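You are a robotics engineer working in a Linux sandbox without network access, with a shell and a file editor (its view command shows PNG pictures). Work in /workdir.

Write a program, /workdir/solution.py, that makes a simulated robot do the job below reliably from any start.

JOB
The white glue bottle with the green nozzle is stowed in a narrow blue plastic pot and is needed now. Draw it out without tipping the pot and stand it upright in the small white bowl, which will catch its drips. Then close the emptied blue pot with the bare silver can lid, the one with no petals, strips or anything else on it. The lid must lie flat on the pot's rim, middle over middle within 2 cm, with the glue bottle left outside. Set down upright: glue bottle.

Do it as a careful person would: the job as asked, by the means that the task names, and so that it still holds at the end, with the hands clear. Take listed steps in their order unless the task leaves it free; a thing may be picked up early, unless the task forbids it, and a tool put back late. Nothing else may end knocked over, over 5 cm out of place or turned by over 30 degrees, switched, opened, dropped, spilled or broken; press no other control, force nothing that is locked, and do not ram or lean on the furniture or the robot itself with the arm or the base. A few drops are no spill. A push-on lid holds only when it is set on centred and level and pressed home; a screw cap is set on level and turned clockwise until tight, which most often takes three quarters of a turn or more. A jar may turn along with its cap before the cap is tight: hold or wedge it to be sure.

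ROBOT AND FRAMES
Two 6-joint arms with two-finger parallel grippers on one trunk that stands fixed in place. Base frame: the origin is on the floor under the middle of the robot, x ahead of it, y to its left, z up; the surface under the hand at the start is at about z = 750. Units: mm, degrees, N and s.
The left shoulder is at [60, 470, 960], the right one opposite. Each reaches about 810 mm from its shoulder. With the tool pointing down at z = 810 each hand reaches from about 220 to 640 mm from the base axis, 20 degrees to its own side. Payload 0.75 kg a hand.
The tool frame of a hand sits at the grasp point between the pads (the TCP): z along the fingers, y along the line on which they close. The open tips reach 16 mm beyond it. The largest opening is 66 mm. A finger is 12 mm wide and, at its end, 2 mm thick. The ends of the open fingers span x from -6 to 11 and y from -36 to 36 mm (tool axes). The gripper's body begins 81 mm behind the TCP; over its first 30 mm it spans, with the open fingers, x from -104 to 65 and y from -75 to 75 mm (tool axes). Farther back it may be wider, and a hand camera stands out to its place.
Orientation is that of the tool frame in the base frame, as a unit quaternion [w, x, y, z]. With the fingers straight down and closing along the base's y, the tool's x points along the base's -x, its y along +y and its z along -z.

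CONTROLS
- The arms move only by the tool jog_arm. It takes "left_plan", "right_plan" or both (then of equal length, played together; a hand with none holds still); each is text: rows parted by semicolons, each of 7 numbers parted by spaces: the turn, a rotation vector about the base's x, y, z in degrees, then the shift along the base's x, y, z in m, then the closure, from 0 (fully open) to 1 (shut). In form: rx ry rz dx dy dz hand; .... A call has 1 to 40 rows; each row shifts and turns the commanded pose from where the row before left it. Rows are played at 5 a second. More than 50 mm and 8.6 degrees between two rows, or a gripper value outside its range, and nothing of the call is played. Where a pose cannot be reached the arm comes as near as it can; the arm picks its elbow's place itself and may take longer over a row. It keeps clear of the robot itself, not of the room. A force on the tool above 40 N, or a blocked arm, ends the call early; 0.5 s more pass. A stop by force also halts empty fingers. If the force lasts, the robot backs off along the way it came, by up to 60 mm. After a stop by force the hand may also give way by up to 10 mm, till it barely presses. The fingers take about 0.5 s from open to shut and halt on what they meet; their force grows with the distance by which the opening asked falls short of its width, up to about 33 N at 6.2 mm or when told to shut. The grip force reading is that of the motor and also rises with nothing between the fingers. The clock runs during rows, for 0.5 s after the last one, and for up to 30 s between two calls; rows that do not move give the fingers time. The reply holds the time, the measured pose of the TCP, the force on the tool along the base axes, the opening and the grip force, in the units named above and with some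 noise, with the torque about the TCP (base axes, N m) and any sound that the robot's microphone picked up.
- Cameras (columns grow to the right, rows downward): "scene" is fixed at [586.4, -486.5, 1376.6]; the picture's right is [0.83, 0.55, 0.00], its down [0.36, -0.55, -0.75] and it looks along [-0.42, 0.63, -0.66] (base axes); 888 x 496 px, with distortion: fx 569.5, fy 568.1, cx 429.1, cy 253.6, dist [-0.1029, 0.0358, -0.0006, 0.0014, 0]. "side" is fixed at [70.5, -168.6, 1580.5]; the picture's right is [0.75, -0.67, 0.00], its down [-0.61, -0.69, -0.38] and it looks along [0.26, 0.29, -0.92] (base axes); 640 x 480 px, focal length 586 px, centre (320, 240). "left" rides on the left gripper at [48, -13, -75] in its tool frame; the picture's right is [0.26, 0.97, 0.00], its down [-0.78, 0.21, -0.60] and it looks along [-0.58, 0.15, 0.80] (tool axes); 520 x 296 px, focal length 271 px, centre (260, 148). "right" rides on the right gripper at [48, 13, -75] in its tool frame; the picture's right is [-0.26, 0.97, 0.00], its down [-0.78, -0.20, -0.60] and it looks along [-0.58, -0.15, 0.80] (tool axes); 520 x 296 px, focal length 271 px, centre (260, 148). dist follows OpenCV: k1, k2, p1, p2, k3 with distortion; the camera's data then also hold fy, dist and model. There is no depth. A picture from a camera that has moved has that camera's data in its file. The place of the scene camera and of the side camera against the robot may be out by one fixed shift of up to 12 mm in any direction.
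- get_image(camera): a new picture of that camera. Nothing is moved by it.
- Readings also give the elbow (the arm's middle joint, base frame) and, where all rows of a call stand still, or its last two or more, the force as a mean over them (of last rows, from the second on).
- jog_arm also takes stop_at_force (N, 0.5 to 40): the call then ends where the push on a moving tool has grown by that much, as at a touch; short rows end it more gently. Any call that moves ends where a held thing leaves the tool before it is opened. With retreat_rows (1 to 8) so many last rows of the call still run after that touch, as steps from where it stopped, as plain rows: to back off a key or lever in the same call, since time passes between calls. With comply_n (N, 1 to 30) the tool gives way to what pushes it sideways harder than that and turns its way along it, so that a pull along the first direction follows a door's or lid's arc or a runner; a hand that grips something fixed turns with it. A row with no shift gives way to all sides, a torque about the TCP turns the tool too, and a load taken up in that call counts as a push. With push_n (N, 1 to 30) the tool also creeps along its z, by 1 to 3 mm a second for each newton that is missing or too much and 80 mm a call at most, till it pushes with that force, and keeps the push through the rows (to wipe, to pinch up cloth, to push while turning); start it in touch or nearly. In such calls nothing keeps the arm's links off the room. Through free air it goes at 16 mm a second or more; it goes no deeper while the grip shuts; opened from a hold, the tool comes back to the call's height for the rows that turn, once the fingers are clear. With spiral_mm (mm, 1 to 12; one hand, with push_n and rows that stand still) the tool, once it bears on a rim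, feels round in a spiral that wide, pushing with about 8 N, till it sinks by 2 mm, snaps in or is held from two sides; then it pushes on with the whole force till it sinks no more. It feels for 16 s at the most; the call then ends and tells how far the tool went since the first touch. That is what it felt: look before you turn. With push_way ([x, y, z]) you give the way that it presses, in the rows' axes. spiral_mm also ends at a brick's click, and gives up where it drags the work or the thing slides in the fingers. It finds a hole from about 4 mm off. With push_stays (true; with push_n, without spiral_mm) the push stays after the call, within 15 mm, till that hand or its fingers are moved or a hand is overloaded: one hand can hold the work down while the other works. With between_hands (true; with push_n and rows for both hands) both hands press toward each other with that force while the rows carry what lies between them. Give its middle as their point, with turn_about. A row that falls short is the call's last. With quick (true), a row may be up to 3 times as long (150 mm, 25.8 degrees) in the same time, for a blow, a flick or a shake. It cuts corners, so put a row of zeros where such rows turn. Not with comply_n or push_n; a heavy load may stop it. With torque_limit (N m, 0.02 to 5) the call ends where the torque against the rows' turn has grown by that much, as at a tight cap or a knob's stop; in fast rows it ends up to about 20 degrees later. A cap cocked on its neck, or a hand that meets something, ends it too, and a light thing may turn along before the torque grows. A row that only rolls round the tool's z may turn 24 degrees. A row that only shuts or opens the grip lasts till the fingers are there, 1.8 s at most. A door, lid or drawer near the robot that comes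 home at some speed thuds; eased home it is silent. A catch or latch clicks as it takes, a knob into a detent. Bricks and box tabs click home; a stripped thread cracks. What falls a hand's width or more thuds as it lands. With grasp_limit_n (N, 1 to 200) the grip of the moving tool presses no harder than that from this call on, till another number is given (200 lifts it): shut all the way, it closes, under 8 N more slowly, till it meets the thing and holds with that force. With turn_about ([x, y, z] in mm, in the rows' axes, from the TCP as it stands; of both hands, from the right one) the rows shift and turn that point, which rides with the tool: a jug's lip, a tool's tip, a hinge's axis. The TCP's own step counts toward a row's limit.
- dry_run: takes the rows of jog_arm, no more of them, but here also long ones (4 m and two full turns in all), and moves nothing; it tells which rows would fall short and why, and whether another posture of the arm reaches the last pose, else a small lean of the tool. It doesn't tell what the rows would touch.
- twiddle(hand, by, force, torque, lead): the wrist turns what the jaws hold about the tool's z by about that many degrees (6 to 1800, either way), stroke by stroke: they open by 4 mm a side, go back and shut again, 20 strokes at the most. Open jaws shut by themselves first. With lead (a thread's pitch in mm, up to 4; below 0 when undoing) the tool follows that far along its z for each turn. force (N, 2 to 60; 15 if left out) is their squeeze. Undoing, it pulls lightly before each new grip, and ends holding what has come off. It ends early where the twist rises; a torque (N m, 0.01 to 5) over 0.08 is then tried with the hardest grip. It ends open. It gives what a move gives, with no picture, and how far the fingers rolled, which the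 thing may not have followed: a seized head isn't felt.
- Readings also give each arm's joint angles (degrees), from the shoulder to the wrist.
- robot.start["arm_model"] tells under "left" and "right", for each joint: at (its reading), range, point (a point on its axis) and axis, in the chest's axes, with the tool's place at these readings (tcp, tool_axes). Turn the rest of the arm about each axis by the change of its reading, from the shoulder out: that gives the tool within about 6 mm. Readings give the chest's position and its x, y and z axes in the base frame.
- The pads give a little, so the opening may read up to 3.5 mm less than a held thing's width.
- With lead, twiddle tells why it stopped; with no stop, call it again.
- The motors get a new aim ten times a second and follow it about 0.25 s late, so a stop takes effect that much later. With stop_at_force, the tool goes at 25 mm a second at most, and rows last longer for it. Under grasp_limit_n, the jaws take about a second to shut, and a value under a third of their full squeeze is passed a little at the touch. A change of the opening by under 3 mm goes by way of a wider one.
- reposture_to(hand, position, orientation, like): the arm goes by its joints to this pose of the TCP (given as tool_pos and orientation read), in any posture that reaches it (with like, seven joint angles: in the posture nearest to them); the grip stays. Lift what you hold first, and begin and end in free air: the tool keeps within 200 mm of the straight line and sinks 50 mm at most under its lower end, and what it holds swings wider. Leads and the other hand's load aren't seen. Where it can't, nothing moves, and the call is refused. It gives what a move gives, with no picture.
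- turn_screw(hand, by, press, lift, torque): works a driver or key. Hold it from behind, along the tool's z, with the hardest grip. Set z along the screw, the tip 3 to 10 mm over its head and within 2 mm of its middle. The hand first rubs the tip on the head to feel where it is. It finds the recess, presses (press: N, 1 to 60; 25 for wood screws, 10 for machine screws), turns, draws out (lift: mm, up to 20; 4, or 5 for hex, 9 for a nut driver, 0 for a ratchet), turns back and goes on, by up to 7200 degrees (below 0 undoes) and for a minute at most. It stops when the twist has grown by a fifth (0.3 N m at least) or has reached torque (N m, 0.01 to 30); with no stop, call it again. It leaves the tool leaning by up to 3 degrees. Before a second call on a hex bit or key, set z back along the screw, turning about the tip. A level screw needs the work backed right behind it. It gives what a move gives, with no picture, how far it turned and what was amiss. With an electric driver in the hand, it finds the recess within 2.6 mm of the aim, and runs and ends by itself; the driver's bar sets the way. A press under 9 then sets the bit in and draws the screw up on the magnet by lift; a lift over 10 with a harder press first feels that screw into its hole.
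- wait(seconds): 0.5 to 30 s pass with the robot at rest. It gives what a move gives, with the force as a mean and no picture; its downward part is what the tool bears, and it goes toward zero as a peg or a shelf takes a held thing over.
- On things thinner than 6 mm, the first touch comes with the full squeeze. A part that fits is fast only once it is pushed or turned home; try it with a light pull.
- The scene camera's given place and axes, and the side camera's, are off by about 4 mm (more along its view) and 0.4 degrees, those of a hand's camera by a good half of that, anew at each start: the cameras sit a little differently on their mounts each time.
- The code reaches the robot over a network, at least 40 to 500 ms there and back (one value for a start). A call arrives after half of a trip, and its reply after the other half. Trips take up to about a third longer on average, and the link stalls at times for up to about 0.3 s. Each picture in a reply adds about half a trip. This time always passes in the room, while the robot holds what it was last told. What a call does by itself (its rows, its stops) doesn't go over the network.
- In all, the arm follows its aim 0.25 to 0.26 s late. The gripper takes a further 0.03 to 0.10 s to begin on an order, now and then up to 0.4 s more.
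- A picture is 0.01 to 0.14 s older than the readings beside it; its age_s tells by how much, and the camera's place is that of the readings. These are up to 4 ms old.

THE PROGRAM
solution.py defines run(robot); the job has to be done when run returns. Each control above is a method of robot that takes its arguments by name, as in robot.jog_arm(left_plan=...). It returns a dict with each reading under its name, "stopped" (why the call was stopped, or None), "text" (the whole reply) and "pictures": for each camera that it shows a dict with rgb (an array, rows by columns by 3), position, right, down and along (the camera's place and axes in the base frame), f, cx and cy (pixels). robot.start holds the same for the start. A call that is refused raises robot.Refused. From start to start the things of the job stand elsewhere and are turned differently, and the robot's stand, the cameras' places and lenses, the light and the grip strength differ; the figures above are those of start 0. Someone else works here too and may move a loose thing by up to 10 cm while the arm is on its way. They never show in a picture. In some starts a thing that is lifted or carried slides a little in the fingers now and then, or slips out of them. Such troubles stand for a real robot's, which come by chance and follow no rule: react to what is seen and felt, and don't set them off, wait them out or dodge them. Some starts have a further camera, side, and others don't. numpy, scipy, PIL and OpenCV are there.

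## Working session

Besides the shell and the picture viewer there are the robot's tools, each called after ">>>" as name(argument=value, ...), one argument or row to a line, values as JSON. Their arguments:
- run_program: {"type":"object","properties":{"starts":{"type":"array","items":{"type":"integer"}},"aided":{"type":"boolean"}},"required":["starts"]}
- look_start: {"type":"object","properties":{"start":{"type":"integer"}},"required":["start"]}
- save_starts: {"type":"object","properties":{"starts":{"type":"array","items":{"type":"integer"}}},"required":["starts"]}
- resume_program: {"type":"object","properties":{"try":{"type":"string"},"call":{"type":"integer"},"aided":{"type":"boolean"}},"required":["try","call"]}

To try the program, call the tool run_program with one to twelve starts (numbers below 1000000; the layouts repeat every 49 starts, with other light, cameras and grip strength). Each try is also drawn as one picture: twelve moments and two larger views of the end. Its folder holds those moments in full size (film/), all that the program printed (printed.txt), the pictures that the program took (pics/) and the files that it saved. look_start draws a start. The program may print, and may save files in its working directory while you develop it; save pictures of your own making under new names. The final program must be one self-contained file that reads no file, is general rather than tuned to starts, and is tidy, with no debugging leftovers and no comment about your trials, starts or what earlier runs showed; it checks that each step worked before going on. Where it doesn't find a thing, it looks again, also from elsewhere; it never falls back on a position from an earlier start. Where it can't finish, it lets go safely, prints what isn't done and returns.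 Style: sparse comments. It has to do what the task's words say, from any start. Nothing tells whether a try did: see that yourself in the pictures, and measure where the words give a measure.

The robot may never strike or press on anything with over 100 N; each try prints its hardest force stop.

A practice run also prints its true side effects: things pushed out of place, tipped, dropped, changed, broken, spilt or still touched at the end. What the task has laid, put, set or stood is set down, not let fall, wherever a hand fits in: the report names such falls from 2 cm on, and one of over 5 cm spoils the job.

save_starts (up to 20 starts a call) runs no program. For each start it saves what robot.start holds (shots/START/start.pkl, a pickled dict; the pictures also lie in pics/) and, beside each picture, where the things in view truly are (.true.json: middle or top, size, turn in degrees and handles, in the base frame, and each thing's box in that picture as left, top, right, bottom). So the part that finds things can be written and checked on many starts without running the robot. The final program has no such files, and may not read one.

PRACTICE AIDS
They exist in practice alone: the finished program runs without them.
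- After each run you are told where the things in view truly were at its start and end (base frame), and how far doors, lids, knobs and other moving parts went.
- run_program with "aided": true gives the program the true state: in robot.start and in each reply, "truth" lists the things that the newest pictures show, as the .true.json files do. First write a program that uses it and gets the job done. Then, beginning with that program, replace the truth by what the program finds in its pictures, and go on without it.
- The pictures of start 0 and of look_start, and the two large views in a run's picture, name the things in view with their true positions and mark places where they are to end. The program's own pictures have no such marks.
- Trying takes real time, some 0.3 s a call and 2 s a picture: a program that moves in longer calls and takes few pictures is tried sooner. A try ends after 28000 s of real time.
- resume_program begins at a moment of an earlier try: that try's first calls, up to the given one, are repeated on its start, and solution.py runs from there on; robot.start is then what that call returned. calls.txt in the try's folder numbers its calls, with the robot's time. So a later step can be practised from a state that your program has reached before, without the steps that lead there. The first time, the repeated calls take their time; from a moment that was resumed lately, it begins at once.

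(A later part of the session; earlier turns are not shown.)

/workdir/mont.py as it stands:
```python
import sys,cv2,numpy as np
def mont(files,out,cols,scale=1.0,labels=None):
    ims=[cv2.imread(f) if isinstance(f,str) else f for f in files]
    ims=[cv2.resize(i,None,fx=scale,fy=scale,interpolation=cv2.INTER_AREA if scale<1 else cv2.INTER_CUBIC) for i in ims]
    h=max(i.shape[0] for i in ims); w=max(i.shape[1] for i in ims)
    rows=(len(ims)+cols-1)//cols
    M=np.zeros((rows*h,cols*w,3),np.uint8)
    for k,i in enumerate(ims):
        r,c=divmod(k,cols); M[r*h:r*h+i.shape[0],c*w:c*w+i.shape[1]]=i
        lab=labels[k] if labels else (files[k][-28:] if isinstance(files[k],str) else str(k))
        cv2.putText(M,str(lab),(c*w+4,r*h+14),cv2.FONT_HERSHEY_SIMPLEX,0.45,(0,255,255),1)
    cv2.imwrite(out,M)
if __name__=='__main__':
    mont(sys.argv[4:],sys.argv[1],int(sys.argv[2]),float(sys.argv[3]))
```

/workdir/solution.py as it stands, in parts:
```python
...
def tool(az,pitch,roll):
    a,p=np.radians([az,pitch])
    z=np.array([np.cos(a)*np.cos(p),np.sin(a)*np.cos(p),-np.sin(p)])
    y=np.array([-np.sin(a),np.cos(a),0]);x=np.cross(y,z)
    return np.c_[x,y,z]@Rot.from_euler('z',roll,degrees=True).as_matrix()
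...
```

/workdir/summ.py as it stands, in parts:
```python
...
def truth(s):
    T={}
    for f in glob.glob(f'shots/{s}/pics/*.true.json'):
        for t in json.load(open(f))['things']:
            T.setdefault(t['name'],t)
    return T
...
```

```bash
cd /workdir; mkdir -p src; cat > src/arm.py <<'EOF'
import cv2
import numpy as np
from scipy import ndimage
from scipy.optimize import least_squares
from scipy.spatial.transform import Rotation

UP = np.array([0.0, 0.0, 1.0])
JOINTS = [0, 1, 3, 4, 5, 6]


class Trouble(Exception):
    pass


def turn(vector):
    return Rotation.from_rotvec(vector, degrees=True).as_matrix()


def turn_of(matrix):
    return Rotation.from_matrix(matrix).as_rotvec(degrees=True)


def unit(vector):
    return vector / np.linalg.norm(vector, axis=-1, keepdims=True)


def heading(azimuth):
    return np.array([np.cos(np.radians(azimuth)), np.sin(np.radians(azimuth)), 0.0])


def tool_axes(azimuth, pitch, roll):
    """Fingers along an azimuth, pitched down; at roll 180 the camera is on top."""
    return turn(azimuth * UP) @ turn([0, 90 + pitch, 0]) @ turn(roll * UP)


class Arm:
    """One arm, steered by its readings, with the joints' friction band fed forward."""

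    def __init__(self, robot, hand):
        self.robot, self.hand = robot, hand
        self.side = 1 if hand == "left" else -1
        model = robot.start["arm_model"][hand]
        chest = np.array(robot.start["chest position"])
        self.zero = np.array(model["at"])[JOINTS]
        self.limits = np.array(model["range"])[JOINTS]
        self.points = np.array(model["point"])[JOINTS] + chest
        self.axes = unit(np.array(model["axis"])[JOINTS])
        self.home = np.array(model["tcp"]) + chest, turn(turn_of(np.array(model["tool_axes"]).T))
        self.band = np.array([[-0.25, -2.1, -0.9, -0.2, -0.3, -0.25], [0.2, -0.1, 0.15, 0.2, 0.3, 0.25]])
        self.closure = 0.0
        self.read(robot.start)
        self.aim = self.pos, self.rot

    def read(self, reply):
        self.pos = np.array(reply[self.hand + "_tool_pos"], float)
        self.rot = Rotation.from_quat(np.roll(reply[self.hand + "_orientation"], -1)).as_matrix()
        self.width = reply[self.hand + "_width"]
        self.angles = np.array(reply[self.hand + "_joint angles"], float)[JOINTS]

    def chain(self, angles):
        rot, shift, points, axes = np.eye(3), np.zeros(3), [], []
        for point, axis, joint in zip(self.points, self.axes, turn(self.axes * (angles - self.zero)[:, None])):
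            points.append(rot @ point + shift)
            axes.append(rot @ axis)
            shift = shift + rot @ (point - joint @ point)
            rot = rot @ joint
        return rot @ self.home[0] + shift, rot @ self.home[1], np.array(points), np.array(axes)

    def solve(self, pos, rot, angles):
        """Joint angles for a pose, and whether they reach it clear of the limits."""
        for _ in range(30):
            here, now, points, axes = self.chain(angles)
            miss = np.r_[pos - here, 200 * np.radians(turn_of(rot @ now.T))]
            if np.linalg.norm(miss) < 0.05:
                break
            jacobian = np.r_[np.cross(axes, here - points).T, 200 * axes.T]
            step = np.degrees(jacobian.T @ np.linalg.solve(jacobian @ jacobian.T + 25 * np.eye(6), miss))
            angles = angles + step * min(1, 25 / np.abs(step).max())
        room = np.minimum(angles - self.limits[:, 0], self.limits[:, 1] - angles)
        return angles, bool(np.linalg.norm(miss) < 1 and room.min() > 3)

    def play(self, aims, **options):
        rows = []
        for pos, rot in aims:
            row = [*turn_of(rot @ self.aim[1].T), *(pos - self.aim[0]) / 1000, self.closure]
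            rows.append(" ".join("%.6f" % value for value in row))
            self.aim = pos, rot
        reply = self.robot.jog_arm(**{self.hand + "_plan": ";".join(rows)}, **options)
        self.read(reply)
        if reply["stopped"]:
            print("STOPPED", reply["text"])
            self.aim = self.chain(self.angles + self.band.mean(0))[:2]
        return reply

    def travel(self, pos, rot, speed=25, learn=True):
        """One straight pass to a pose, at so many mm a row."""
        swing = turn_of(rot @ self.rot.T)
        count = int(min(40, max(np.linalg.norm(pos - self.pos) / speed, np.linalg.norm(swing) / 5) + 1))
        angles = self.solve(self.pos, self.rot, self.angles)[0]
        held, way, aims = angles, np.zeros(6), []
        for part in np.arange(1, count + 1) / count:
            angles = self.solve(self.pos + part * (pos - self.pos), turn(part * swing) @ self.rot, angles)[0]
            moved = np.abs(angles - held) > 0.06
            way = np.where(moved, np.sign(angles - held), way)
            held = np.where(moved, angles, held)
            lead = np.where(way == 0, self.band.mean(0), self.band[(way > 0).astype(int), np.arange(6)])
            aims.append(self.chain(angles + lead)[:2])
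        aimed = angles + lead
        reply = self.play(aims)
        if learn and not reply["stopped"]:
            lag = aimed - self.solve(self.pos, self.rot, self.angles)[0]
            for joint in np.flatnonzero(way):
                edge = int(way[joint] > 0)
                self.band[edge, joint] += np.clip(lag[joint] - self.band[edge, joint], -0.6, 0.6) * 0.8
        return reply

    def go(self, pos, rot, speed=25, within=1.5):
        for _ in range(4):
            self.travel(pos, rot, speed)
            print("   go", self.hand, np.round(pos), (self.pos - pos).round(1), turn_of(self.rot @ rot.T).round(1), self.angles.round(), self.band[:, 1:3].round(1).ravel())
            if np.linalg.norm(self.pos - pos) < within:
                break

    def swing_to(self, pos, rot, angles):
        self.read(self.robot.reposture_to(hand=self.hand, position=[float(v) for v in pos],
                  orientation=np.roll(Rotation.from_matrix(rot).as_quat(), 1).tolist(),
                  like=np.insert(angles, 2, 0).tolist()))
        self.aim = np.array(pos, float), rot

    def grip(self, closure, rows=2, **options):
        self.closure = closure
        return self.play([self.aim] * rows, **options)
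EOF
cat > src/rec.py <<'EOF'


import pickle as _pickle
_run = run
class _Rec:
    def __init__(s, robot):
        s._r = robot; s.start = robot.start; s.Refused = robot.Refused; s.log = [('start', {}, robot.start)]; s.last = {}; s.truth = {}
        s._note(robot.start)
    def _note(s, r):
        for t in r.get('truth') or []:
            if t['name'] in ('glue bottle', 'plastic pot', 'bowl', 'bare can lid', 'bead jar', 'glue bottle collar'):
                s.truth[t['name']] = t
                key = (tuple(t['centre']), t['tilt'])
                old = s.last.get(t['name'])
                if t['name'] != 'glue bottle collar' and (old is None or np.abs(np.array(old[0]) - key[0]).max() > 1 or abs(old[1] - key[1]) > 1):
                    print('      TRUE', len(s.log) - 1, t['name'], t['centre'], 'tilt', t['tilt'], 'yaw', t['yaw']); s.last[t['name']] = key
    def __getattr__(s, name):
        f = getattr(s._r, name)
        def call(**k):
            r = f(**k); s.log.append((name, k, r)); s._note(r)
            if 'sound' in r['text'] or 'heard' in r['text']: print('      SOUND', len(s.log) - 1, [l for l in r['text'].split('\n') if 'sound' in l or 'heard' in l])
            return r
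        return call
def run(robot):
    np.set_printoptions(precision=1, suppress=True, linewidth=200)
    rec = _Rec(robot)
    try: _run(rec)
    finally:
        for _, _, r in rec.log:
            for p in (r.get('pictures') or {}).values():
                if 'rgb' in p and not isinstance(p['rgb'], bytes): p['rgb'] = cv2.imencode('.png', p['rgb'])[1].tobytes()
        _pickle.dump(rec.log, open('log.pkl', 'wb'))
EOF
cat > src/job0.py <<'EOF'


def run(robot):
    L, R = Arm(robot, 'left'), Arm(robot, 'right')
    def pic(*cams):
        for c in cams: robot.get_image(camera=c)
    T = lambda n: np.array(robot.truth[n]['centre'], float)
    def az0(a, p): return np.degrees(np.arctan2(p[1] - a.points[1][1], p[0] - 60))
    R.go(np.array([330., -380, 1050]), tool_axes(20, 90, 0), 40, 20)
    pic('scene')
    c = T('glue bottle collar'); PAD = np.array([2.5, 0, 8])
    rot = tool_axes(az0(L, c) + 15, 55, 180)
    p = c + 110 * UP - rot @ PAD
    L.swing_to(p, rot, L.solve(p, rot, np.array([46, 30, 60, -14, 53, -150.]))[0])
    for h in (110, 55, 0):
        c = T('glue bottle collar')
        L.go(c + h * UP - rot @ PAD, rot, 12); pic('left')
    L.grip(0.4, 1); L.grip(1, 3); print('width', L.width); pic('left', 'scene')
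    L.go(c + 112 * UP - rot @ PAD, rot, 8); print('width', L.width); pic('left', 'scene')
    b = T('bowl'); rot = tool_axes(az0(L, b) + 15, 55, 180)
    for h in (112, 60, 15):
        b = T('bowl'); b[2] = 868
        L.go(b + h * UP - rot @ PAD, rot, 18); print('width', L.width); pic('left')
    p = L.pos.copy()
    for k in range(1, 12):
        L.travel(p - 3 * k * UP, rot, learn=False); print('down', k, L.pos - (p - 3 * k * UP))
        if L.pos[2] - (p[2] - 3 * k) > 4: break
    pic('left', 'scene')
    L.grip(0.5, 2); L.grip(0, 2); pic('left')
    L.go(L.pos + 90 * UP - 20 * rot[:, 2], rot, 15, 10); pic('left')
    pot = T('plastic pot')
    L.go(np.array([300, 330, 1030.]), tool_axes(-10, 55, 180), 30, 20)
    pic('scene')
    lid = T('bare can lid'); az = 75; rot = tool_axes(az, 10, 90); d = heading(az); left = heading(az + 90)
    g = lid - 50 * d + 5 * UP
    p = g - 50 * d + 70 * left + 90 * UP
    R.swing_to(p, rot, R.solve(p, rot, np.array([10, 33, 125, -80, -79, 100.]))[0])
    R.go(p, rot); pic('right')
    R.go(g - 40 * d + 45 * left + 45 * UP, rot); pic('right')
    lid = T('bare can lid'); g = lid - 50 * d + 5 * UP
    R.go(g - 40 * d + 20 * left + 20 * UP, rot); pic('right')
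    R.go(g - 30 * d, rot); pic('right')
    R.go(g, rot, 8); pic('right')
    R.grip(0.5, 1); R.grip(0.8, 2); pic('right'); R.grip(1, 3); print('width', R.width); pic('right', 'scene')
    R.go(g + 50 * UP, rot, 8); print('width', R.width); pic('right')
    az = 90; rot = tool_axes(az, 6, 90); d = heading(az); left = heading(az + 90)
    pot = T('plastic pot'); pot[2] = 843; g = pot - 53 * d + 5 * UP
    R.go(g + 50 * UP - 70 * d, rot, 15); pic('right')
    for h in (40, 12):
        pot = T('plastic pot'); pot[2] = 843; g = pot - 53 * d + 5 * UP
        R.go(g + h * UP, rot, 12); pic('right')
    pic('scene')
    p = R.pos.copy()
    for k in range(1, 7):
        R.travel(p - 3 * k * UP, rot, learn=False); print('down', k, R.pos - (p - 3 * k * UP))
        if R.pos[2] - (p[2] - 3 * k) > 3: break
    pic('right')
    R.grip(0.8, 2); R.grip(0.5, 2); pic('right')
    R.go(R.pos - 50 * d, rot, 10, 5); R.go(R.pos + 80 * UP, rot, 20, 20); pic('right', 'scene')
EOF
cat src/arm.py src/job0.py src/rec.py > solution.py; python3 -c "
import solution as s, kin, numpy as np; print(np.abs(s.tool_axes(30,40,70)-kin.tool(30,40,70)).max())"
```

```text
0.0
```

>>> run_program(
  starts=[0,3],
  aided=true,
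)

```text
start 0: the program ran to its end; ended at 81 s after 94 calls; force stops 0; side effects: none; picture: runs/006_start0/film.png
truly, at the start (base frame, mm): glue bottle middle [470.0, 40.0, 812.0], turned -90.0 degrees; bead bowl top [362.0, 156.0, 757.0], turned 138.0 degrees; bare can lid middle [380.0, -160.0, 836.0], turned -90.0 degrees; plastic pot middle [470.0, 40.0, 796.0], turned -90.0 degrees; bead jar middle [380.0, -160.0, 792.0], turned -90.0 degrees; glue nozzle middle [470.0, 40.0, 883.0], turned to 180.0 degrees (shut 0.0, open 180.0); glue bottle collar middle [470.0, 40.0, 865.0], turned -90.0 degrees; bowl middle [362.0, 156.0, 769.0], turned 138.0 degrees; paper sheet middle [583.0, -99.0, 750.0]; hot glue stick middle [531.0, 388.0, 884.0], slid to 0.0 (shut 0.0, open 44.0); paper sheet middle [570.0, -270.0, 751.0]; paper rose middle [601.0, 120.0, 802.0], turned -90.0 degrees; glue gun switch middle [570.0, 395.0, 907.0], slid to 0.0 (shut 0.0, open 12.0); can lid with two petals middle [660.0, -169.0, 791.0], turned -90.0 degrees; paper rose middle [666.0, -4.0, 801.0], turned -90.0 degrees; paper scrap middle [624.0, 150.0, 790.0]
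truly, at the end (base frame, mm): glue bottle middle [367.0, 159.0, 815.0], turned -89.0 degrees; bead bowl top [363.0, 157.0, 757.0], turned 138.0 degrees; bare can lid middle [490.0, -389.0, 752.0], turned 5.0 degrees; plastic pot middle [471.0, 42.0, 796.0], turned -89.0 degrees; paper sheet middle [583.0, -99.0, 750.0]; bead jar middle [380.0, -160.0, 792.0], turned -90.0 degrees; paper rose middle [666.0, -4.0, 801.0], turned -90.0 degrees; can lid with two petals middle [660.0, -169.0, 791.0], turned -90.0 degrees; pencil middle [697.0, -40.0, 793.0], turned 68.0 degrees; glue nozzle middle [367.0, 159.0, 886.0], turned to 180.0 degrees (shut 0.0, open 180.0); paper petal middle [694.0, -144.0, 801.0]; paper rose middle [601.0, 120.0, 802.0], turned -90.0 degrees; glue bottle collar middle [367.0, 159.0, 868.0], turned -89.0 degrees; paper petal middle [703.0, -166.0, 802.0]; paper scrap middle [722.0, -73.0, 790.0]; paper scrap middle [730.0, -54.0, 790.0]
truly, parts that move: glue nozzle turns from 0 (shut) to 180 (open) degrees: 180 at the start, 180 to 180 on the way, 180 at the end; hot glue stick slides from 0 (shut) to 44 (open) mm: 0 at the start, 0 to 0 on the way, 0 at the end; glue gun switch slides from 0 (shut) to 12 (open) mm: 0 at the start, 0 to 0 on the way, 0 at the end; glue gun trigger slides from 0 (shut) to 10 (open) mm: -0 at the start, -0 to -0 on the way, -0 at the end
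. 106.] [-1.6 -0.9 -0.1  0.4]
   go right [ 287. -238.  931.] [1.4 0.8 1.5] [0.1 0.2 0.1] [ 13.   6. 156. -66. -72. 107.] [-1.6 -0.6 -0.1  0.4]
   go right [ 287. -238.  931.] [-1.2  0.3  0. ] [ 0.1 -0.2  0.2] [ 13.   6. 157. -66. -72. 106.] [-1.6 -0.6 -0.1  0.3]
   go right [ 313. -235.  886.] [0.5 0.7 1.7] [ 0.1  0.1 -0.2] [ 13.  21. 151. -64. -76.  98.] [-1.6 -0.6  0.2  0.3]
   go right [ 313. -235.  886.] [0.8 0.2 0.1] [ 0.   0.1 -0.2] [ 12.  21. 150. -64. -76.  97.] [-1.6 -0.6  0.2  0.3]
   go right [ 337. -242.  861.] [-0.5 -0.6  0.4] [-0.1 -0.3  0.2] [  9.  29. 145. -67. -78.  96.] [-1.6 -0.6  0.3  0.3]
   go right [ 359. -237.  841.] [-0.5  0.7  0.7] [ 0.1 -0.3  0.2] [ 10.  34. 139. -66. -78.  96.] [-1.6 -0.7  0.3  0.3]
   go right [ 367. -208.  841.] [ 0.4 -0.8 -0.9] [ 0.1 -0.2  0.3] [ 15.  35. 136. -62. -76.  98.] [-1.6 -0.5  0.1  0.3]
      TRUE 62 bare can lid [479.0, -294.0, 798.0] tilt 89 yaw -55.0
      TRUE 63 bare can lid [486.0, -304.0, 798.0] tilt 90 yaw -55.0
      TRUE 64 bare can lid [490.0, -389.0, 752.0] tilt 180 yaw 5.0
width 0.0
   go right [ 367. -208.  891.] [-2.9  1.  -3.3] [0.2 0.8 0.2] [ 16.  24. 139. -63. -72. 106.] [-2.1 -0.5  0.1  0.1]
   go right [ 367. -208.  891.] [-1.2 -0.1 -0.5] [-0.3 -0.   0.1] [ 16.  23. 139. -64. -71. 106.] [-2.  -0.6  0.1  0.1]
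width 0.0
   go right [471. -81. 898.] [-1.2 -0.4 -3.6] [-0.3  0.2  0.1] [ 25.  43.  94. -76. -69. 132.] [-2.  -0.8 -0.1  0.1]
   go right [471. -81. 898.] [0.9 0.8 0.4] [ 0.3  0.3 -0. ] [ 25.  43.  94. -75. -69. 132.] [-2.2 -0.5 -0.1  0.1]
   go right [471. -11. 888.] [-1.  -1.1 -3.3] [-0.2  0.1 -0.1] [ 32.  49.  84. -71. -62. 134.] [-2.2 -0.8 -0.2  0.1]
   go right [471. -11. 888.] [1.  0.1 0.2] [ 0.1  0.1 -0.1] [ 32.  49.  83. -71. -62. 135.] [-2.2 -0.6 -0.2  0.1]
   go right [471. -11. 860.] [-0.7 -0.3 -1.7] [-0.   0.2 -0.1] [ 32.  53.  82. -70. -63. 132.] [-2.2 -0.8 -0.3  0.1]
   go right [471. -11. 860.] [-0.2 -0.2 -0.5] [-0.   0.2 -0. ] [ 32.  53.  82. -70. -63. 132.] [-2.3 -0.9 -0.3  0.1]
down 1 [0.5 0.4 2.1]
down 2 [-0.4  0.2 -0.6]
down 3 [0.3 0.8 0.5]
down 4 [-0.3  0.2 -0.4]
down 5 [0.1 0.5 0.1]
down 6 [-0.8  0.1 -1.5]
   go right [469. -62. 838.] [ 0.1 -1.2 -5.7] [-0.5  0.5 -0. ] [ 27.  53.  89. -72. -69. 126.] [-2.7 -0.9 -0.3  0.3]
   go right [469. -62. 838.] [-1.  -1.1 -1.5] [-0.2  0.2  0.3] [ 27.  53.  89. -72. -69. 126.] [-2.8 -0.9 -0.3  0.2]
   go right [468. -63. 917.] [ 0.2 -0.6 -0.7] [-0.   0.2 -0.2] [ 27.  41.  93. -75. -67. 134.] [-2.8 -0.9 -0.3  0.1]

start 3: the program ran to its end; ended at 149 s after 107 calls; force stops 0; side effects: paper pot tipped; glue bottle tipped; paper pot was pushed out of place; glue bottle was dropped, not set down; picture: runs/006_start3/film.png
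truly, at the start (base frame, mm): glue bottle middle [520.0, -10.0, 812.0], turned -90.0 degrees; bead bowl top [313.0, 139.0, 757.0], turned 110.0 degrees; bare can lid middle [430.0, -210.0, 836.0], turned -90.0 degrees; plastic pot middle [520.0, -10.0, 796.0], turned -90.0 degrees; bowl middle [313.0, 139.0, 769.0], turned 110.0 degrees; glue nozzle middle [520.0, -10.0, 883.0], turned to 180.0 degrees (shut 0.0, open 180.0); bead jar middle [430.0, -210.0, 792.0], turned -90.0 degrees; glue bottle collar middle [520.0, -10.0, 865.0], turned -90.0 degrees; hot glue stick middle [581.0, 338.0, 884.0], slid to 0.0 (shut 0.0, open 44.0); glue gun switch middle [620.0, 345.0, 907.0], slid to 0.0 (shut 0.0, open 12.0); paper rose middle [651.0, 70.0, 802.0], turned -90.0 degrees; glue gun middle [671.0, 354.0, 838.0], turned 10.0 degrees; paper scrap middle [674.0, 100.0, 790.0]; paper scrap middle [692.0, 75.0, 790.0]; battery pack middle [650.0, 350.0, 761.0], turned 10.0 degrees; tassel stand middle [722.0, 67.0, 838.0], turned -90.0 degrees
truly, at the end (base frame, mm): glue bottle middle [524.0, 56.0, 776.0], turned -27.0 degrees; bead bowl top [313.0, 139.0, 757.0], turned 110.0 degrees; bare can lid middle [537.0, -47.0, 751.0], turned -65.0 degrees; plastic pot middle [529.0, 73.0, 781.0], turned -27.0 degrees; glue bottle collar middle [500.0, 9.0, 776.0], turned -27.0 degrees; glue nozzle middle [491.0, -7.0, 777.0], turned to 180.0 degrees (shut 0.0, open 180.0); paper rose middle [651.0, 70.0, 802.0], turned -90.0 degrees; paper rose middle [716.0, -54.0, 801.0], turned -90.0 degrees; paper scrap middle [692.0, 75.0, 790.0]; tassel stand middle [722.0, 67.0, 838.0], turned -90.0 degrees; paper scrap middle [674.0, 100.0, 790.0]; paper sheet middle [633.0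, -149.0, 750.0]; pencil middle [747.0, -90.0, 793.0], turned 68.0 degrees; bead jar middle [433.0, -209.0, 792.0], turned -87.0 degrees; long thin paper offcut middle [783.0, -77.0, 790.0]; paper scrap middle [772.0, -123.0, 790.0]
truly, parts that move: glue nozzle turns from 0 (shut) to 180 (open) degrees: 180 at the start, 180 to 180 on the way, 180 at the end; hot glue stick slides from 0 (shut) to 44 (open) mm: 0 at the start, 0 to 0 on the way, 0 at the end; glue gun switch slides from 0 (shut) to 12 (open) mm: 0 at the start, 0 to 0 on the way, 0 at the end; glue gun trigger slides from 0 (shut) to 10 (open) mm: -0 at the start, -0 to -0 on the way, -0 at the end
ilt 1 yaw -90.0
      TRUE 78 bead jar [433.0, -208.0, 792.0] tilt 0 yaw -89.0
width 4.4
      TRUE 81 bare can lid [430.0, -216.0, 860.0] tilt 15 yaw -90.0
   go right [ 417. -258.  891.] [-0.9  0.1 -2.3] [ 0.   0.1 -0.1] [  4.  27. 130. -76. -73. 112.] [-2.1 -0.6 -0.1  0.1]
   go right [ 417. -258.  891.] [ 0.2 -0.1 -0.7] [-0.2  0.4 -0.1] [  4.  27. 130. -76. -73. 113.] [-2.1 -0.6 -0.1  0.1]
width 1.0
      TRUE 83 bare can lid [432.0, -216.0, 861.0] tilt 16 yaw -90.0
      TRUE 84 bare can lid [536.0, 1.0, 863.0] tilt 12 yaw -75.0
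   go right [528. -50. 898.] [-2.9 -0.6 -6.4] [-0.5  0.7  0.3] [ 25.  53.  74. -80. -66. 143.] [-2.1 -1.  -0.4  0.1]
      TRUE 85 bare can lid [539.0, 2.0, 866.0] tilt 11 yaw -76.0
   go right [528. -50. 898.] [-0.7  0.3 -3.2] [-0.1 -0.2  0.1] [ 25.  53.  73. -80. -66. 143.] [-2.4 -1.  -0.4  0.1]
   go right [528. -50. 898.] [-0.1  0.6 -2.2] [-0.  -0.2  0.1] [ 25.  53.  73. -80. -66. 143.] [-2.6 -1.  -0.4  0.1]
   go right [528. -50. 898.] [-0.9  0.4 -3.1] [-0.2  0.6  0.1] [ 25.  53.  73. -80. -66. 144.] [-2.9 -1.  -0.4  0.1]
      TRUE 89 bare can lid [540.0, 71.0, 859.0] tilt 11 yaw -76.0
   go right [528.  20. 888.] [-0.9 -0.4 -1.2] [-0.1  0.1  0.2] [ 32.  60.  59. -79. -60. 149.] [-2.9 -1.  -0.4  0.1]
   go right [528.  20. 888.] [ 0.5 -0.3 -0.8] [-0.2  0.   0. ] [ 32.  60.  59. -79. -59. 149.] [-2.9 -0.9 -0.4  0.1]
      TRUE 92 bare can lid [540.0, 71.0, 831.0] tilt 11 yaw -76.0
   go right [528.  20. 860.] [-0.3 -0.1 -1.2] [-0.   0.6 -0.1] [ 32.  64.  58. -78. -60. 147.] [-2.9 -1.  -0.5  0.1]
      TRUE 95 bare can lid [541.0, 72.0, 828.0] tilt 11 yaw -76.0
down 1 [0.8 1.  0. ]
      TRUE 96 bare can lid [539.0, 71.0, 823.0] tilt 11 yaw -76.0
down 2 [-0.6 -0.1 -1.5]
down 3 [ 0.2 -0.2  1.2]
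      TRUE 98 bare can lid [541.0, 71.0, 821.0] tilt 11 yaw -76.0
down 4 [0.4 0.1 2.4]
down 5 [1.2 0.7 3.4]
      TRUE 101 bare can lid [541.0, 72.0, 817.0] tilt 5 yaw -76.0
      TRUE 102 bare can lid [544.0, 70.0, 813.0] tilt 1 yaw -77.0
      TRUE 104 bare can lid [550.0, 27.0, 808.0] tilt 21 yaw -86.0
   go right [531. -30. 848.] [ 0.2  0.6 -1.2] [-0.   0.4  0.1] [ 27.  61.  66. -78. -65. 141.] [-3.2 -1.  -0.5  0.4]
      TRUE 105 bare can lid [530.0, -36.0, 770.0] tilt 23 yaw -74.0
   go right [531. -30. 927.] [ 2.3  0.1 -0.3] [ 0.1  0.2 -0.3] [ 27.  52.  69. -81. -64. 149.] [-3.4 -1.  -0.5  0.8]
      TRUE 106 bare can lid [537.0, -47.0, 755.0] tilt 5 yaw -65.0
      TRUE 107 bare can lid [537.0, -47.0, 751.0] tilt 0 yaw -65.0
```

```bash
cd /workdir; head -62 runs/006_start0/printed.txt | cut -c1-170; echo; head -100 runs/006_start3/printed.txt | cut -c1-170; python3 mont.py v/a.png 4 0.9 runs/006_start0/pics/0[0-9][0-9]_left.png runs/006_start0/pics/0[4-7]*_right.png;python3 mont.py v/b.png 4 0.9 runs/006_start3/pics/0[0-9][0-9]_left.png runs/006_start3/pics/0[4-9]*_right.png
```

```text
      TRUE 0 glue bottle [470.0, 40.0, 812.0] tilt 0 yaw -90.0
      TRUE 0 bare can lid [380.0, -160.0, 836.0] tilt 0 yaw -90.0
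      TRUE 0 plastic pot [470.0, 40.0, 796.0] tilt 0 yaw -90.0
      TRUE 0 bead jar [380.0, -160.0, 792.0] tilt 0 yaw -90.0
      TRUE 0 bowl [362.0, 156.0, 769.0] tilt 0 yaw 138.0
   go right [ 330. -380. 1050.] [-1.3 -0.5 12.2] [ 0.9 -0.8  0.2] [ 18. -15. 106.   1.  88.  -2.] [-1.6 -0.9 -0.1  0.6]
   go left [464.  43. 980.] [ 1.3  0.1 -1.7] [0.2 0.3 0. ] [  50.   26.   76.  -15.   46. -154.] [-2.4 -0.6 -0.1  0.2]
   go left [464.  43. 980.] [-0.  -0.9 -3.2] [-0.1 -0.2  0.2] [  50.   26.   76.  -15.   45. -153.] [-2.6 -0.6 -0.1 -0.1]
   go left [464.  43. 980.] [-0.9  0.8 -1.9] [ 0.2  0.6 -0. ] [  50.   26.   76.  -15.   46. -154.] [-2.7 -0.5 -0.1 -0.1]
   go left [464.  43. 980.] [-0.7  0.2 -0.9] [ 0.2  0.4 -0.1] [  50.   26.   76.  -14.   46. -154.] [-2.7 -0.5 -0.1 -0.1]
   go left [464.  43. 925.] [1.1 0.  0.1] [-0.1 -0.   0.1] [  50.   29.   82.  -18.   37. -150.] [-2.7 -0.5 -0.2 -0. ]
   go left [464.  43. 870.] [ 0.9 -0.9  0.9] [-0.2 -0.1  0.2] [  50.   33.   85.  -22.   30. -145.] [-2.7 -0.5 -0.2  0.2]
   go left [464.  43. 870.] [ 0.3 -0.4 -0. ] [-0.  -0.2 -0. ] [  50.   33.   85.  -22.   30. -145.] [-2.8 -0.5 -0.2  0.1]
      TRUE 15 glue bottle [472.0, 43.0, 813.0] tilt 3 yaw -90.0
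      TRUE 15 plastic pot [471.0, 42.0, 797.0] tilt 2 yaw -90.0
width 26.4
      TRUE 18 glue bottle [471.0, 44.0, 919.0] tilt 3 yaw -91.0
      TRUE 18 plastic pot [471.0, 42.0, 796.0] tilt 0 yaw -89.0
   go left [464.  43. 982.] [-1.   0.4 -5.2] [ 0.1  0.1 -0.2] [  50.   26.   76.  -15.   46. -154.] [-2.8 -1.  -0.2  0.1]
      TRUE 19 glue bottle [471.0, 44.0, 922.0] tilt 3 yaw -90.0
   go left [464.  43. 982.] [-0.6  0.6 -2. ] [ 0.3  0.2 -0.1] [  50.   26.   76.  -15.   46. -154.] [-2.9 -1.1 -0.2  0.1]
      TRUE 20 glue bottle [473.0, 42.0, 926.0] tilt 3 yaw -90.0
   go left [464.  43. 982.] [ 0.7 -1.   1.6] [-0.2 -0.1 -0.1] [  50.   26.   75.  -15.   46. -154.] [-2.9 -0.9 -0.2  0.1]
      TRUE 21 glue bottle [472.0, 45.0, 923.0] tilt 3 yaw -90.0
   go left [464.  43. 982.] [-0.2  1.5 -1.5] [ 0.4 -0.1 -0. ] [  50.   26.   76.  -15.   46. -154.] [-2.9 -0.9 -0.2 -0.1]
width 26.4
      TRUE 24 glue bottle [364.0, 158.0, 934.0] tilt 3 yaw -90.0
   go left [356. 159. 985.] [-0.  -0.8  7. ] [-0.4 -0.3  0.1] [  52.   -4.  115.  -20.   37. -146.] [-2.5 -0.9 -0.2  0.3]
      TRUE 25 glue bottle [363.0, 159.0, 927.0] tilt 3 yaw -90.0
   go left [356. 159. 985.] [-1.1 -0.1 -0. ] [-0.2  0.  -0.1] [  52.   -3.  116.  -20.   36. -146.] [-2.5 -0.9 -0.1  0.1]
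width 26.4
      TRUE 27 glue bottle [364.0, 160.0, 875.0] tilt 3 yaw -90.0
   go left [356. 159. 933.] [-0.3 -0.   0.2] [-0.3  0.  -0.1] [  52.    1.  121.  -26.   26. -139.] [-2.5 -0.9  0.  -0. ]
width 26.4
      TRUE 29 glue bottle [367.0, 161.0, 831.0] tilt 2 yaw -89.0
   go left [356. 159. 888.] [1.2 0.4 0.3] [ 0.2 -0.1 -0.1] [  52.    7.  124.  -38.   19. -126.] [-2.5 -0.9 -0.   0.1]
width 26.4
      TRUE 31 glue bottle [367.0, 162.0, 828.0] tilt 2 yaw -89.0
down 1 [-0.3  0.6 -0.2]
      TRUE 32 glue bottle [368.0, 161.0, 825.0] tilt 2 yaw -89.0
down 2 [ 0.6  0.4 -0.1]
      TRUE 33 glue bottle [368.0, 161.0, 823.0] tilt 2 yaw -89.0
down 3 [ 0.6 -0.3  0.6]
      TRUE 34 glue bottle [367.0, 162.0, 819.0] tilt 2 yaw -89.0
down 4 [-0.1  0.2 -0.5]
      TRUE 35 glue bottle [367.0, 161.0, 816.0] tilt 2 yaw -89.0
down 5 [-0.2  0.1 -0.2]
down 6 [ 0.3 -0.7  2.3]
down 7 [ 1.1 -1.8  5.1]
      TRUE 40 glue bottle [367.0, 159.0, 815.0] tilt 0 yaw -89.0
   go left [349. 164. 979.] [0.3 1.3 3.8] [-0.4 -0.5  0.4] [  52.   -5.  118.  -22.   35. -144.] [-2.  -1.  -0.   0.1]
   go left [ 300.  330. 1030.] [-1.2 -1.2  2.5] [-0.4 -0.  -0.2] [  44.  -35.  133.  -23.   53. -137.] [-1.7 -1.  -0.   0.3]
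   go right [ 287. -238.  931.] [-4.9  1.  -2.1] [-0.3  0.8  0.8] [ 14.   6. 157. -66. -72. 106.] [-1.6 -0.9 -0.1  0.4]
   go right [ 287. -238.  931.] [1.4 0.8 1.5] [0.1 0.2 0.1] [ 13.   6. 156. -66. -72. 107.] [-1.6 -0.6 -0.1  0.4]
   go right [ 287. -238.  931.] [-1.2  0.3  0. ] [ 0.1 -0.2  0.2] [ 13.   6. 157. -66. -72. 106.] [-1.6 -0.6 -0.1  0.3]
   go right [ 313. -235.  886.] [0.5 0.7 1.7] [ 0.1  0.1 -0.2] [ 13.  21. 151. -64. -76.  98.] [-1.6 -0.6  0.2  0.3]
   go right [ 313. -235.  886.] [0.8 0.2 0.1] [ 0.   0.1 -0.2] [ 12.  21. 150. -64. -76.  97.] [-1.6 -0.6  0.2  0.3]
   go right [ 337. -242.  861.] [-0.5 -0.6  0.4] [-0.1 -0.3  0.2] [  9.  29. 145. -67. -78.  96.] [-1.6 -0.6  0.3  0.3]
   go right [ 359. -237.  841.] [-0.5  0.7  0.7] [ 0.1 -0.3  0.2] [ 10.  34. 139. -66. -78.  96.] [-1.6 -0.7  0.3  0.3]
   go right [ 367. -208.  841.] [ 0.4 -0.8 -0.9] [ 0.1 -0.2  0.3] [ 15.  35. 136. -62. -76.  98.] [-1.6 -0.5  0.1  0.3]
      TRUE 62 bare can lid [479.0, -294.0, 798.0] tilt 89 yaw -55.0
      TRUE 63 bare can lid [486.0, -304.0, 798.0] tilt 90 yaw -55.0

      TRUE 0 glue bottle [520.0, -10.0, 812.0] tilt 0 yaw -90.0
      TRUE 0 bare can lid [430.0, -210.0, 836.0] tilt 0 yaw -90.0
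      TRUE 0 plastic pot [520.0, -10.0, 796.0] tilt 0 yaw -90.0
      TRUE 0 bowl [313.0, 139.0, 769.0] tilt 0 yaw 110.0
      TRUE 0 bead jar [430.0, -210.0, 792.0] tilt 0 yaw -90.0
   go right [ 330. -380. 1050.] [-2.3 -2.2 11.8] [ 0.9 -0.9 -0.2] [ 18. -15. 106.   0.  88.  -2.] [-1.6 -0.9 -0.1  0.6]
   go left [514.  -7. 980.] [-0.6  0.1 -8.6] [ 0.8  0.2 -0.2] [  50.   44.   46.  -13.   58. -158.] [-2.5 -1.3 -0.1  0.2]
   go left [514.  -7. 980.] [ 0.9  0.8 -5.6] [0.2 0.5 0.1] [  49.   44.   46.  -12.   58. -158.] [-2.9 -1.3 -0.1  0.2]
   go left [514.  -7. 980.] [-0.   0.1 -3. ] [-0.   0.4  0.4] [  49.   43.   46.  -12.   58. -158.] [-3.1 -1.3 -0.1  0.2]
   go left [514.  -7. 980.] [-0.7  0.6 -1.4] [ 0.3  0.5 -0.1] [  50.   43.   46.  -12.   58. -159.] [-3.2 -1.3 -0.1  0.2]
   go left [514.  -7. 925.] [-1.7  1.1 -1.1] [0.6 0.6 0.2] [  50.   44.   54.  -14.   50. -156.] [-3.2 -1.3 -0.2  0.4]
   go left [514.  -7. 925.] [-2.2  0.9 -2.3] [0.5 0.3 0.1] [  50.   44.   55.  -14.   49. -155.] [-3.2 -1.3 -0.2  0.2]
   go left [514.  -7. 925.] [ 0.9 -2.   5.6] [-0.7 -0.5  0. ] [  50.   44.   54.  -14.   48. -155.] [-3.2 -1.  -0.2  0.2]
   go left [514.  -7. 925.] [-1.4  1.1 -0. ] [0.3 0.3 0. ] [  50.   44.   54.  -14.   49. -156.] [-3.2 -1.  -0.1  0.1]
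   go left [514.  -7. 870.] [-1.2 -1.2 -2.1] [-0.1 -0.1 -0.5] [  50.   48.   60.  -16.   40. -153.] [-3.2 -1.  -0.1 -0.2]
   go left [514.  -7. 870.] [ 0.9 -0.5  0.1] [-0.1 -0.2  0.1] [  50.   48.   59.  -16.   41. -153.] [-3.2 -0.8 -0.1 -0.2]
width 26.5
      TRUE 21 glue bottle [524.0, 57.0, 777.0] tilt 89 yaw -25.0
      TRUE 21 plastic pot [529.0, 73.0, 781.0] tilt 90 yaw -25.0
STOPPED t: 30.1
left_tool_pos: [517.5, -7.4, 961.4]
left_orientation: [0.083, 0.916, -0.254, 0.298]
left_ft_force: [9.8, -11.9, 4.5]
left_torque: [0.26, 0.29, 0.09]
left_width: 0.0
left_gripper_force: 18.0
left_joint angles: [49.5, 43.3, 0.0, 49.5, -13.4, 53.4, -156.8]
left_elbow: [221.7, 281.6, 1137.9]
right_tool_pos: [325.0, -385.2, 1061.8]
right_orientation: [0.007, -0.171, 0.985, 0.005]
right_ft_force: [-0.6, -1.6, -1.4]
right_torque: [0.15, -0.22, 0.04]
right_width: 66.1
right_gripper_force: 0.1
right_joint angles: [17.4, -15.9, 0.0, 106.5, 0.4, 88.5, -2.3]
right_elbow: [35.0, -477.1, 1264.3]
left joints allow a turn about the tool's z of: [10.0, -330.0]
chest position: [0.0, 0.1, 959.9]
chest axes: [[1.0, 0.0, 0.0], [0.0, 1.0, 0.0], [0.0, 0.0, 1.0]]
stopped in row 13 (left hand): the held thing left the tool; the commanded pose is now the measured one
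   go left [514.  -7. 982.] [  3.2  -0.8 -20.7] [-0.6 -0.9  0.2] [  50.   43.   50.  -13.   53. -157.] [-3.2 -0.8 -0.1 -0.2]
   go left [514.  -7. 982.] [-0.8 -0.  -4.3] [0.3 0.1 0. ] [  50.   43.   46.  -12.   58. -158.] [-3.3 -1.2 -0.1 -0.2]
   go left [514.  -7. 982.] [0.6 0.9 0.9] [ 0.1  0.1 -0.3] [  49.   43.   45.  -12.   59. -159.] [-3.3 -1.  -0.1 -0.2]
width 0.0
   go left [308. 143. 985.] [ 1.2 -1.   5.8] [-0.9 -0.4  0.3] [  58.   -7.  119.  -21.   36. -145.] [-2.9 -1.  -0.1  0.1]
   go left [308. 143. 985.] [ 0.9 -0.5 -3.9] [0.3 0.3 0.2] [  58.   -6.  120.  -21.   36. -145.] [-2.9 -1.  -0.6  0.1]
   go left [308. 143. 985.] [-0.4  0.   0.3] [-0.   0.1 -0.2] [  59.   -7.  120.  -20.   36. -146.] [-2.8 -1.  -0.6  0.1]
width 0.0
   go left [308. 143. 933.] [ 0.7 -1.2 -2.3] [ 0.1  0.2 -0.2] [  58.   -1.  125.  -28.   26. -137.] [-2.8 -1.  -1.   0.2]
   go left [308. 143. 933.] [ 0.4 -1.5 -2.1] [ 0.2 -0.1 -0.1] [  59.   -1.  125.  -29.   26. -136.] [-3.3 -1.  -1.   0.3]
   go left [308. 143. 933.] [1.1 0.4 0.8] [-0.2 -0.4  0.2] [  59.   -2.  125.  -29.   26. -136.] [-3.2 -1.  -1.   0.2]
width 0.0
   go left [308. 143. 888.] [-1.   1.5 -2.4] [0.  0.1 0.4] [  59.    4.  129.  -42.   18. -122.] [-3.2 -1.  -1.1 -0.1]
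   go left [308. 143. 888.] [ 1.5 -1.1  0.7] [-0.4 -0.2  0.1] [  58.    4.  128.  -41.   18. -123.] [-3.3 -0.9 -1.1 -0.1]
   go left [308. 143. 888.] [ 1.9 -0.4  1.1] [-0.1 -0.3  0.1] [  58.    4.  128.  -41.   18. -123.] [-3.3 -0.9 -1.1  0. ]
   go left [308. 143. 888.] [-0.3  0.5 -0.6] [0.  0.2 0.2] [  58.    4.  129.  -40.   18. -124.] [-3.3 -0.9 -1.1 -0. ]
width 0.0
down 1 [ 0.4 -0.7  0. ]
down 2 [ 0.7 -0.5 -0.2]
down 3 [ 0.3 -0.6  0.5]
down 4 [ 0.1 -0.5  0.5]
down 5 [ 0.7 -0.5  0.7]
down 6 [ 0.5 -0.6  1. ]
down 7 [ 0.8 -0.7  1.2]
down 8 [ 0.9 -0.9  1.1]
down 9 [ 0.9 -1.1  1.4]
down 10 [ 1.3 -1.   1.6]
down 11 [ 0.4 -1.1  1.8]
   go left [297. 150. 961.] [-3.5  0.6  2.2] [-0.6 -0.  -0.6] [  60.   -8.  125.  -24.   31. -141.] [-2.8 -1.4 -1.1 -0. ]
   go left [ 300.  330. 1030.] [-4.   3.2 -0.6] [-0.4 -0.  -0.3] [  43.  -36.  135.  -23.   53. -138.] [-2.3 -1.4 -1.1 -0.5]
   go right [ 337. -288.  931.] [-3.6  0.9 -1.6] [-0.   0.3  0.3] [ -2.  11. 148. -82. -76. 112.] [-1.6 -0.9 -0.2  0.2]
   go right [ 337. -288.  931.] [-0.5  0.9  0.9] [0.1 0.2 0.2] [ -2.  10. 147. -82. -76. 112.] [-1.5 -0.8 -0.2  0.2]
   go right [ 363. -285.  886.] [ 2.2  0.1 -0.6] [-0.   0.2 -0. ] [ -1.  24. 141. -79. -77. 105.] [-1.5 -0.5 -0.3  0.2]
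   go right [ 363. -285.  886.] [-0.   0.5 -1.9] [-0.   0.2 -0. ] [ -1.  24. 141. -79. -77. 105.] [-1.8 -0.5 -0.3  0.3]
   go right [ 363. -285.  886.] [-1.5  0.7 -1.8] [-0.   0.1  0.4] [ -1.  24. 141. -80. -77. 105.] [-2.1 -0.5 -0.3  0.3]
   go right [ 363. -285.  886.] [ 1.6 -0.1  2.2] [ 0.1 -0.4 -0.3] [ -1.  23. 141. -79. -77. 105.] [-1.8 -0.5 -0.3  0.3]
   go right [ 387. -292.  861.] [-1.8  1.   1.8] [0.  0.1 0.6] [ -2.  30. 135. -81. -77. 104.] [-1.8 -0.5 -0.   0.3]
   go right [ 387. -292.  861.] [-1.2  0.5 -0.3] [0.1 0.2 0.5] [ -2.  31. 135. -81. -77. 104.] [-1.8 -0.5 -0.1  0.3]
   go right [ 409. -287.  841.] [-0.5 -0.4  1.1] [ 0.1 -0.4 -0.1] [ -2.  36. 130. -79. -77. 104.] [-1.8 -0.7  0.1  0.3]
   go right [ 417. -258.  841.] [ 0.   0.2 -1.2] [-0.   0.2  0.1] [  4.  37. 128. -74. -75. 105.] [-1.8 -0.6 -0.1  0.3]
      TRUE 76 bare can lid [432.0, -210.0, 836.0] tilt 0 yaw -90.0
      TRUE 78 bare can lid [435.0, -212.0, 836.0] tilt 1 yaw -90.0
      TRUE 78 bead jar [433.0, -208.0, 792.0] tilt 0 yaw -89.0
width 4.4
      TRUE 81 bare can lid [430.0, -216.0, 860.0] tilt 15 yaw -90.0
   go right [ 417. -258.  891.] [-0.9  0.1 -2.3] [ 0.   0.1 -0.1] [  4.  27. 130. -76. -73. 112.] [-2.1 -0.6 -0.1  0.1]
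   go right [ 417. -258.  891.] [ 0.2 -0.1 -0.7] [-0.2  0.4 -0.1] [  4.  27. 130. -76. -73. 113.] [-2.1 -0.6 -0.1  0.1]
width 1.0
      TRUE 83 bare can lid [432.0, -216.0, 861.0] tilt 16 yaw -90.0
      TRUE 84 bare can lid [536.0, 1.0, 863.0] tilt 12 yaw -75.0
   go right [528. -50. 898.] [-2.9 -0.6 -6.4] [-0.5  0.7  0.3] [ 25.  53.  74. -80. -66. 143.] [-2.1 -1.  -0.4  0.1]
      TRUE 85 bare can lid [539.0, 2.0, 866.0] tilt 11 yaw -76.0
   go right [528. -50. 898.] [-0.7  0.3 -3.2] [-0.1 -0.2  0.1] [ 25.  53.  73. -80. -66. 143.] [-2.4 -1.  -0.4  0.1]
   go right [528. -50. 898.] [-0.1  0.6 -2.2] [-0.  -0.2  0.1] [ 25.  53.  73. -80. -66. 143.] [-2.6 -1.  -0.4  0.1]
   go right [528. -50. 898.] [-0.9  0.4 -3.1] [-0.2  0.6  0.1] [ 25.  53.  73. -80. -66. 144.] [-2.9 -1.  -0.4  0.1]
      TRUE 89 bare can lid [540.0, 71.0, 859.0] tilt 11 yaw -76.0
   go right [528.  20. 888.] [-0.9 -0.4 -1.2] [-0.1  0.1  0.2] [ 32.  60.  59. -79. -60. 149.] [-2.9 -1.  -0.4  0.1]
   go right [528.  20. 888.] [ 0.5 -0.3 -0.8] [-0.2  0.   0. ] [ 32.  60.  59. -79. -59. 149.] [-2.9 -0.9 -0.4  0.1]
      TRUE 92 bare can lid [540.0, 71.0, 831.0] tilt 11 yaw -76.0
   go right [528.  20. 860.] [-0.3 -0.1 -1.2] [-0.   0.6 -0.1] [ 32.  64.  58. -78. -60. 147.] [-2.9 -1.  -0.5  0.1]
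```

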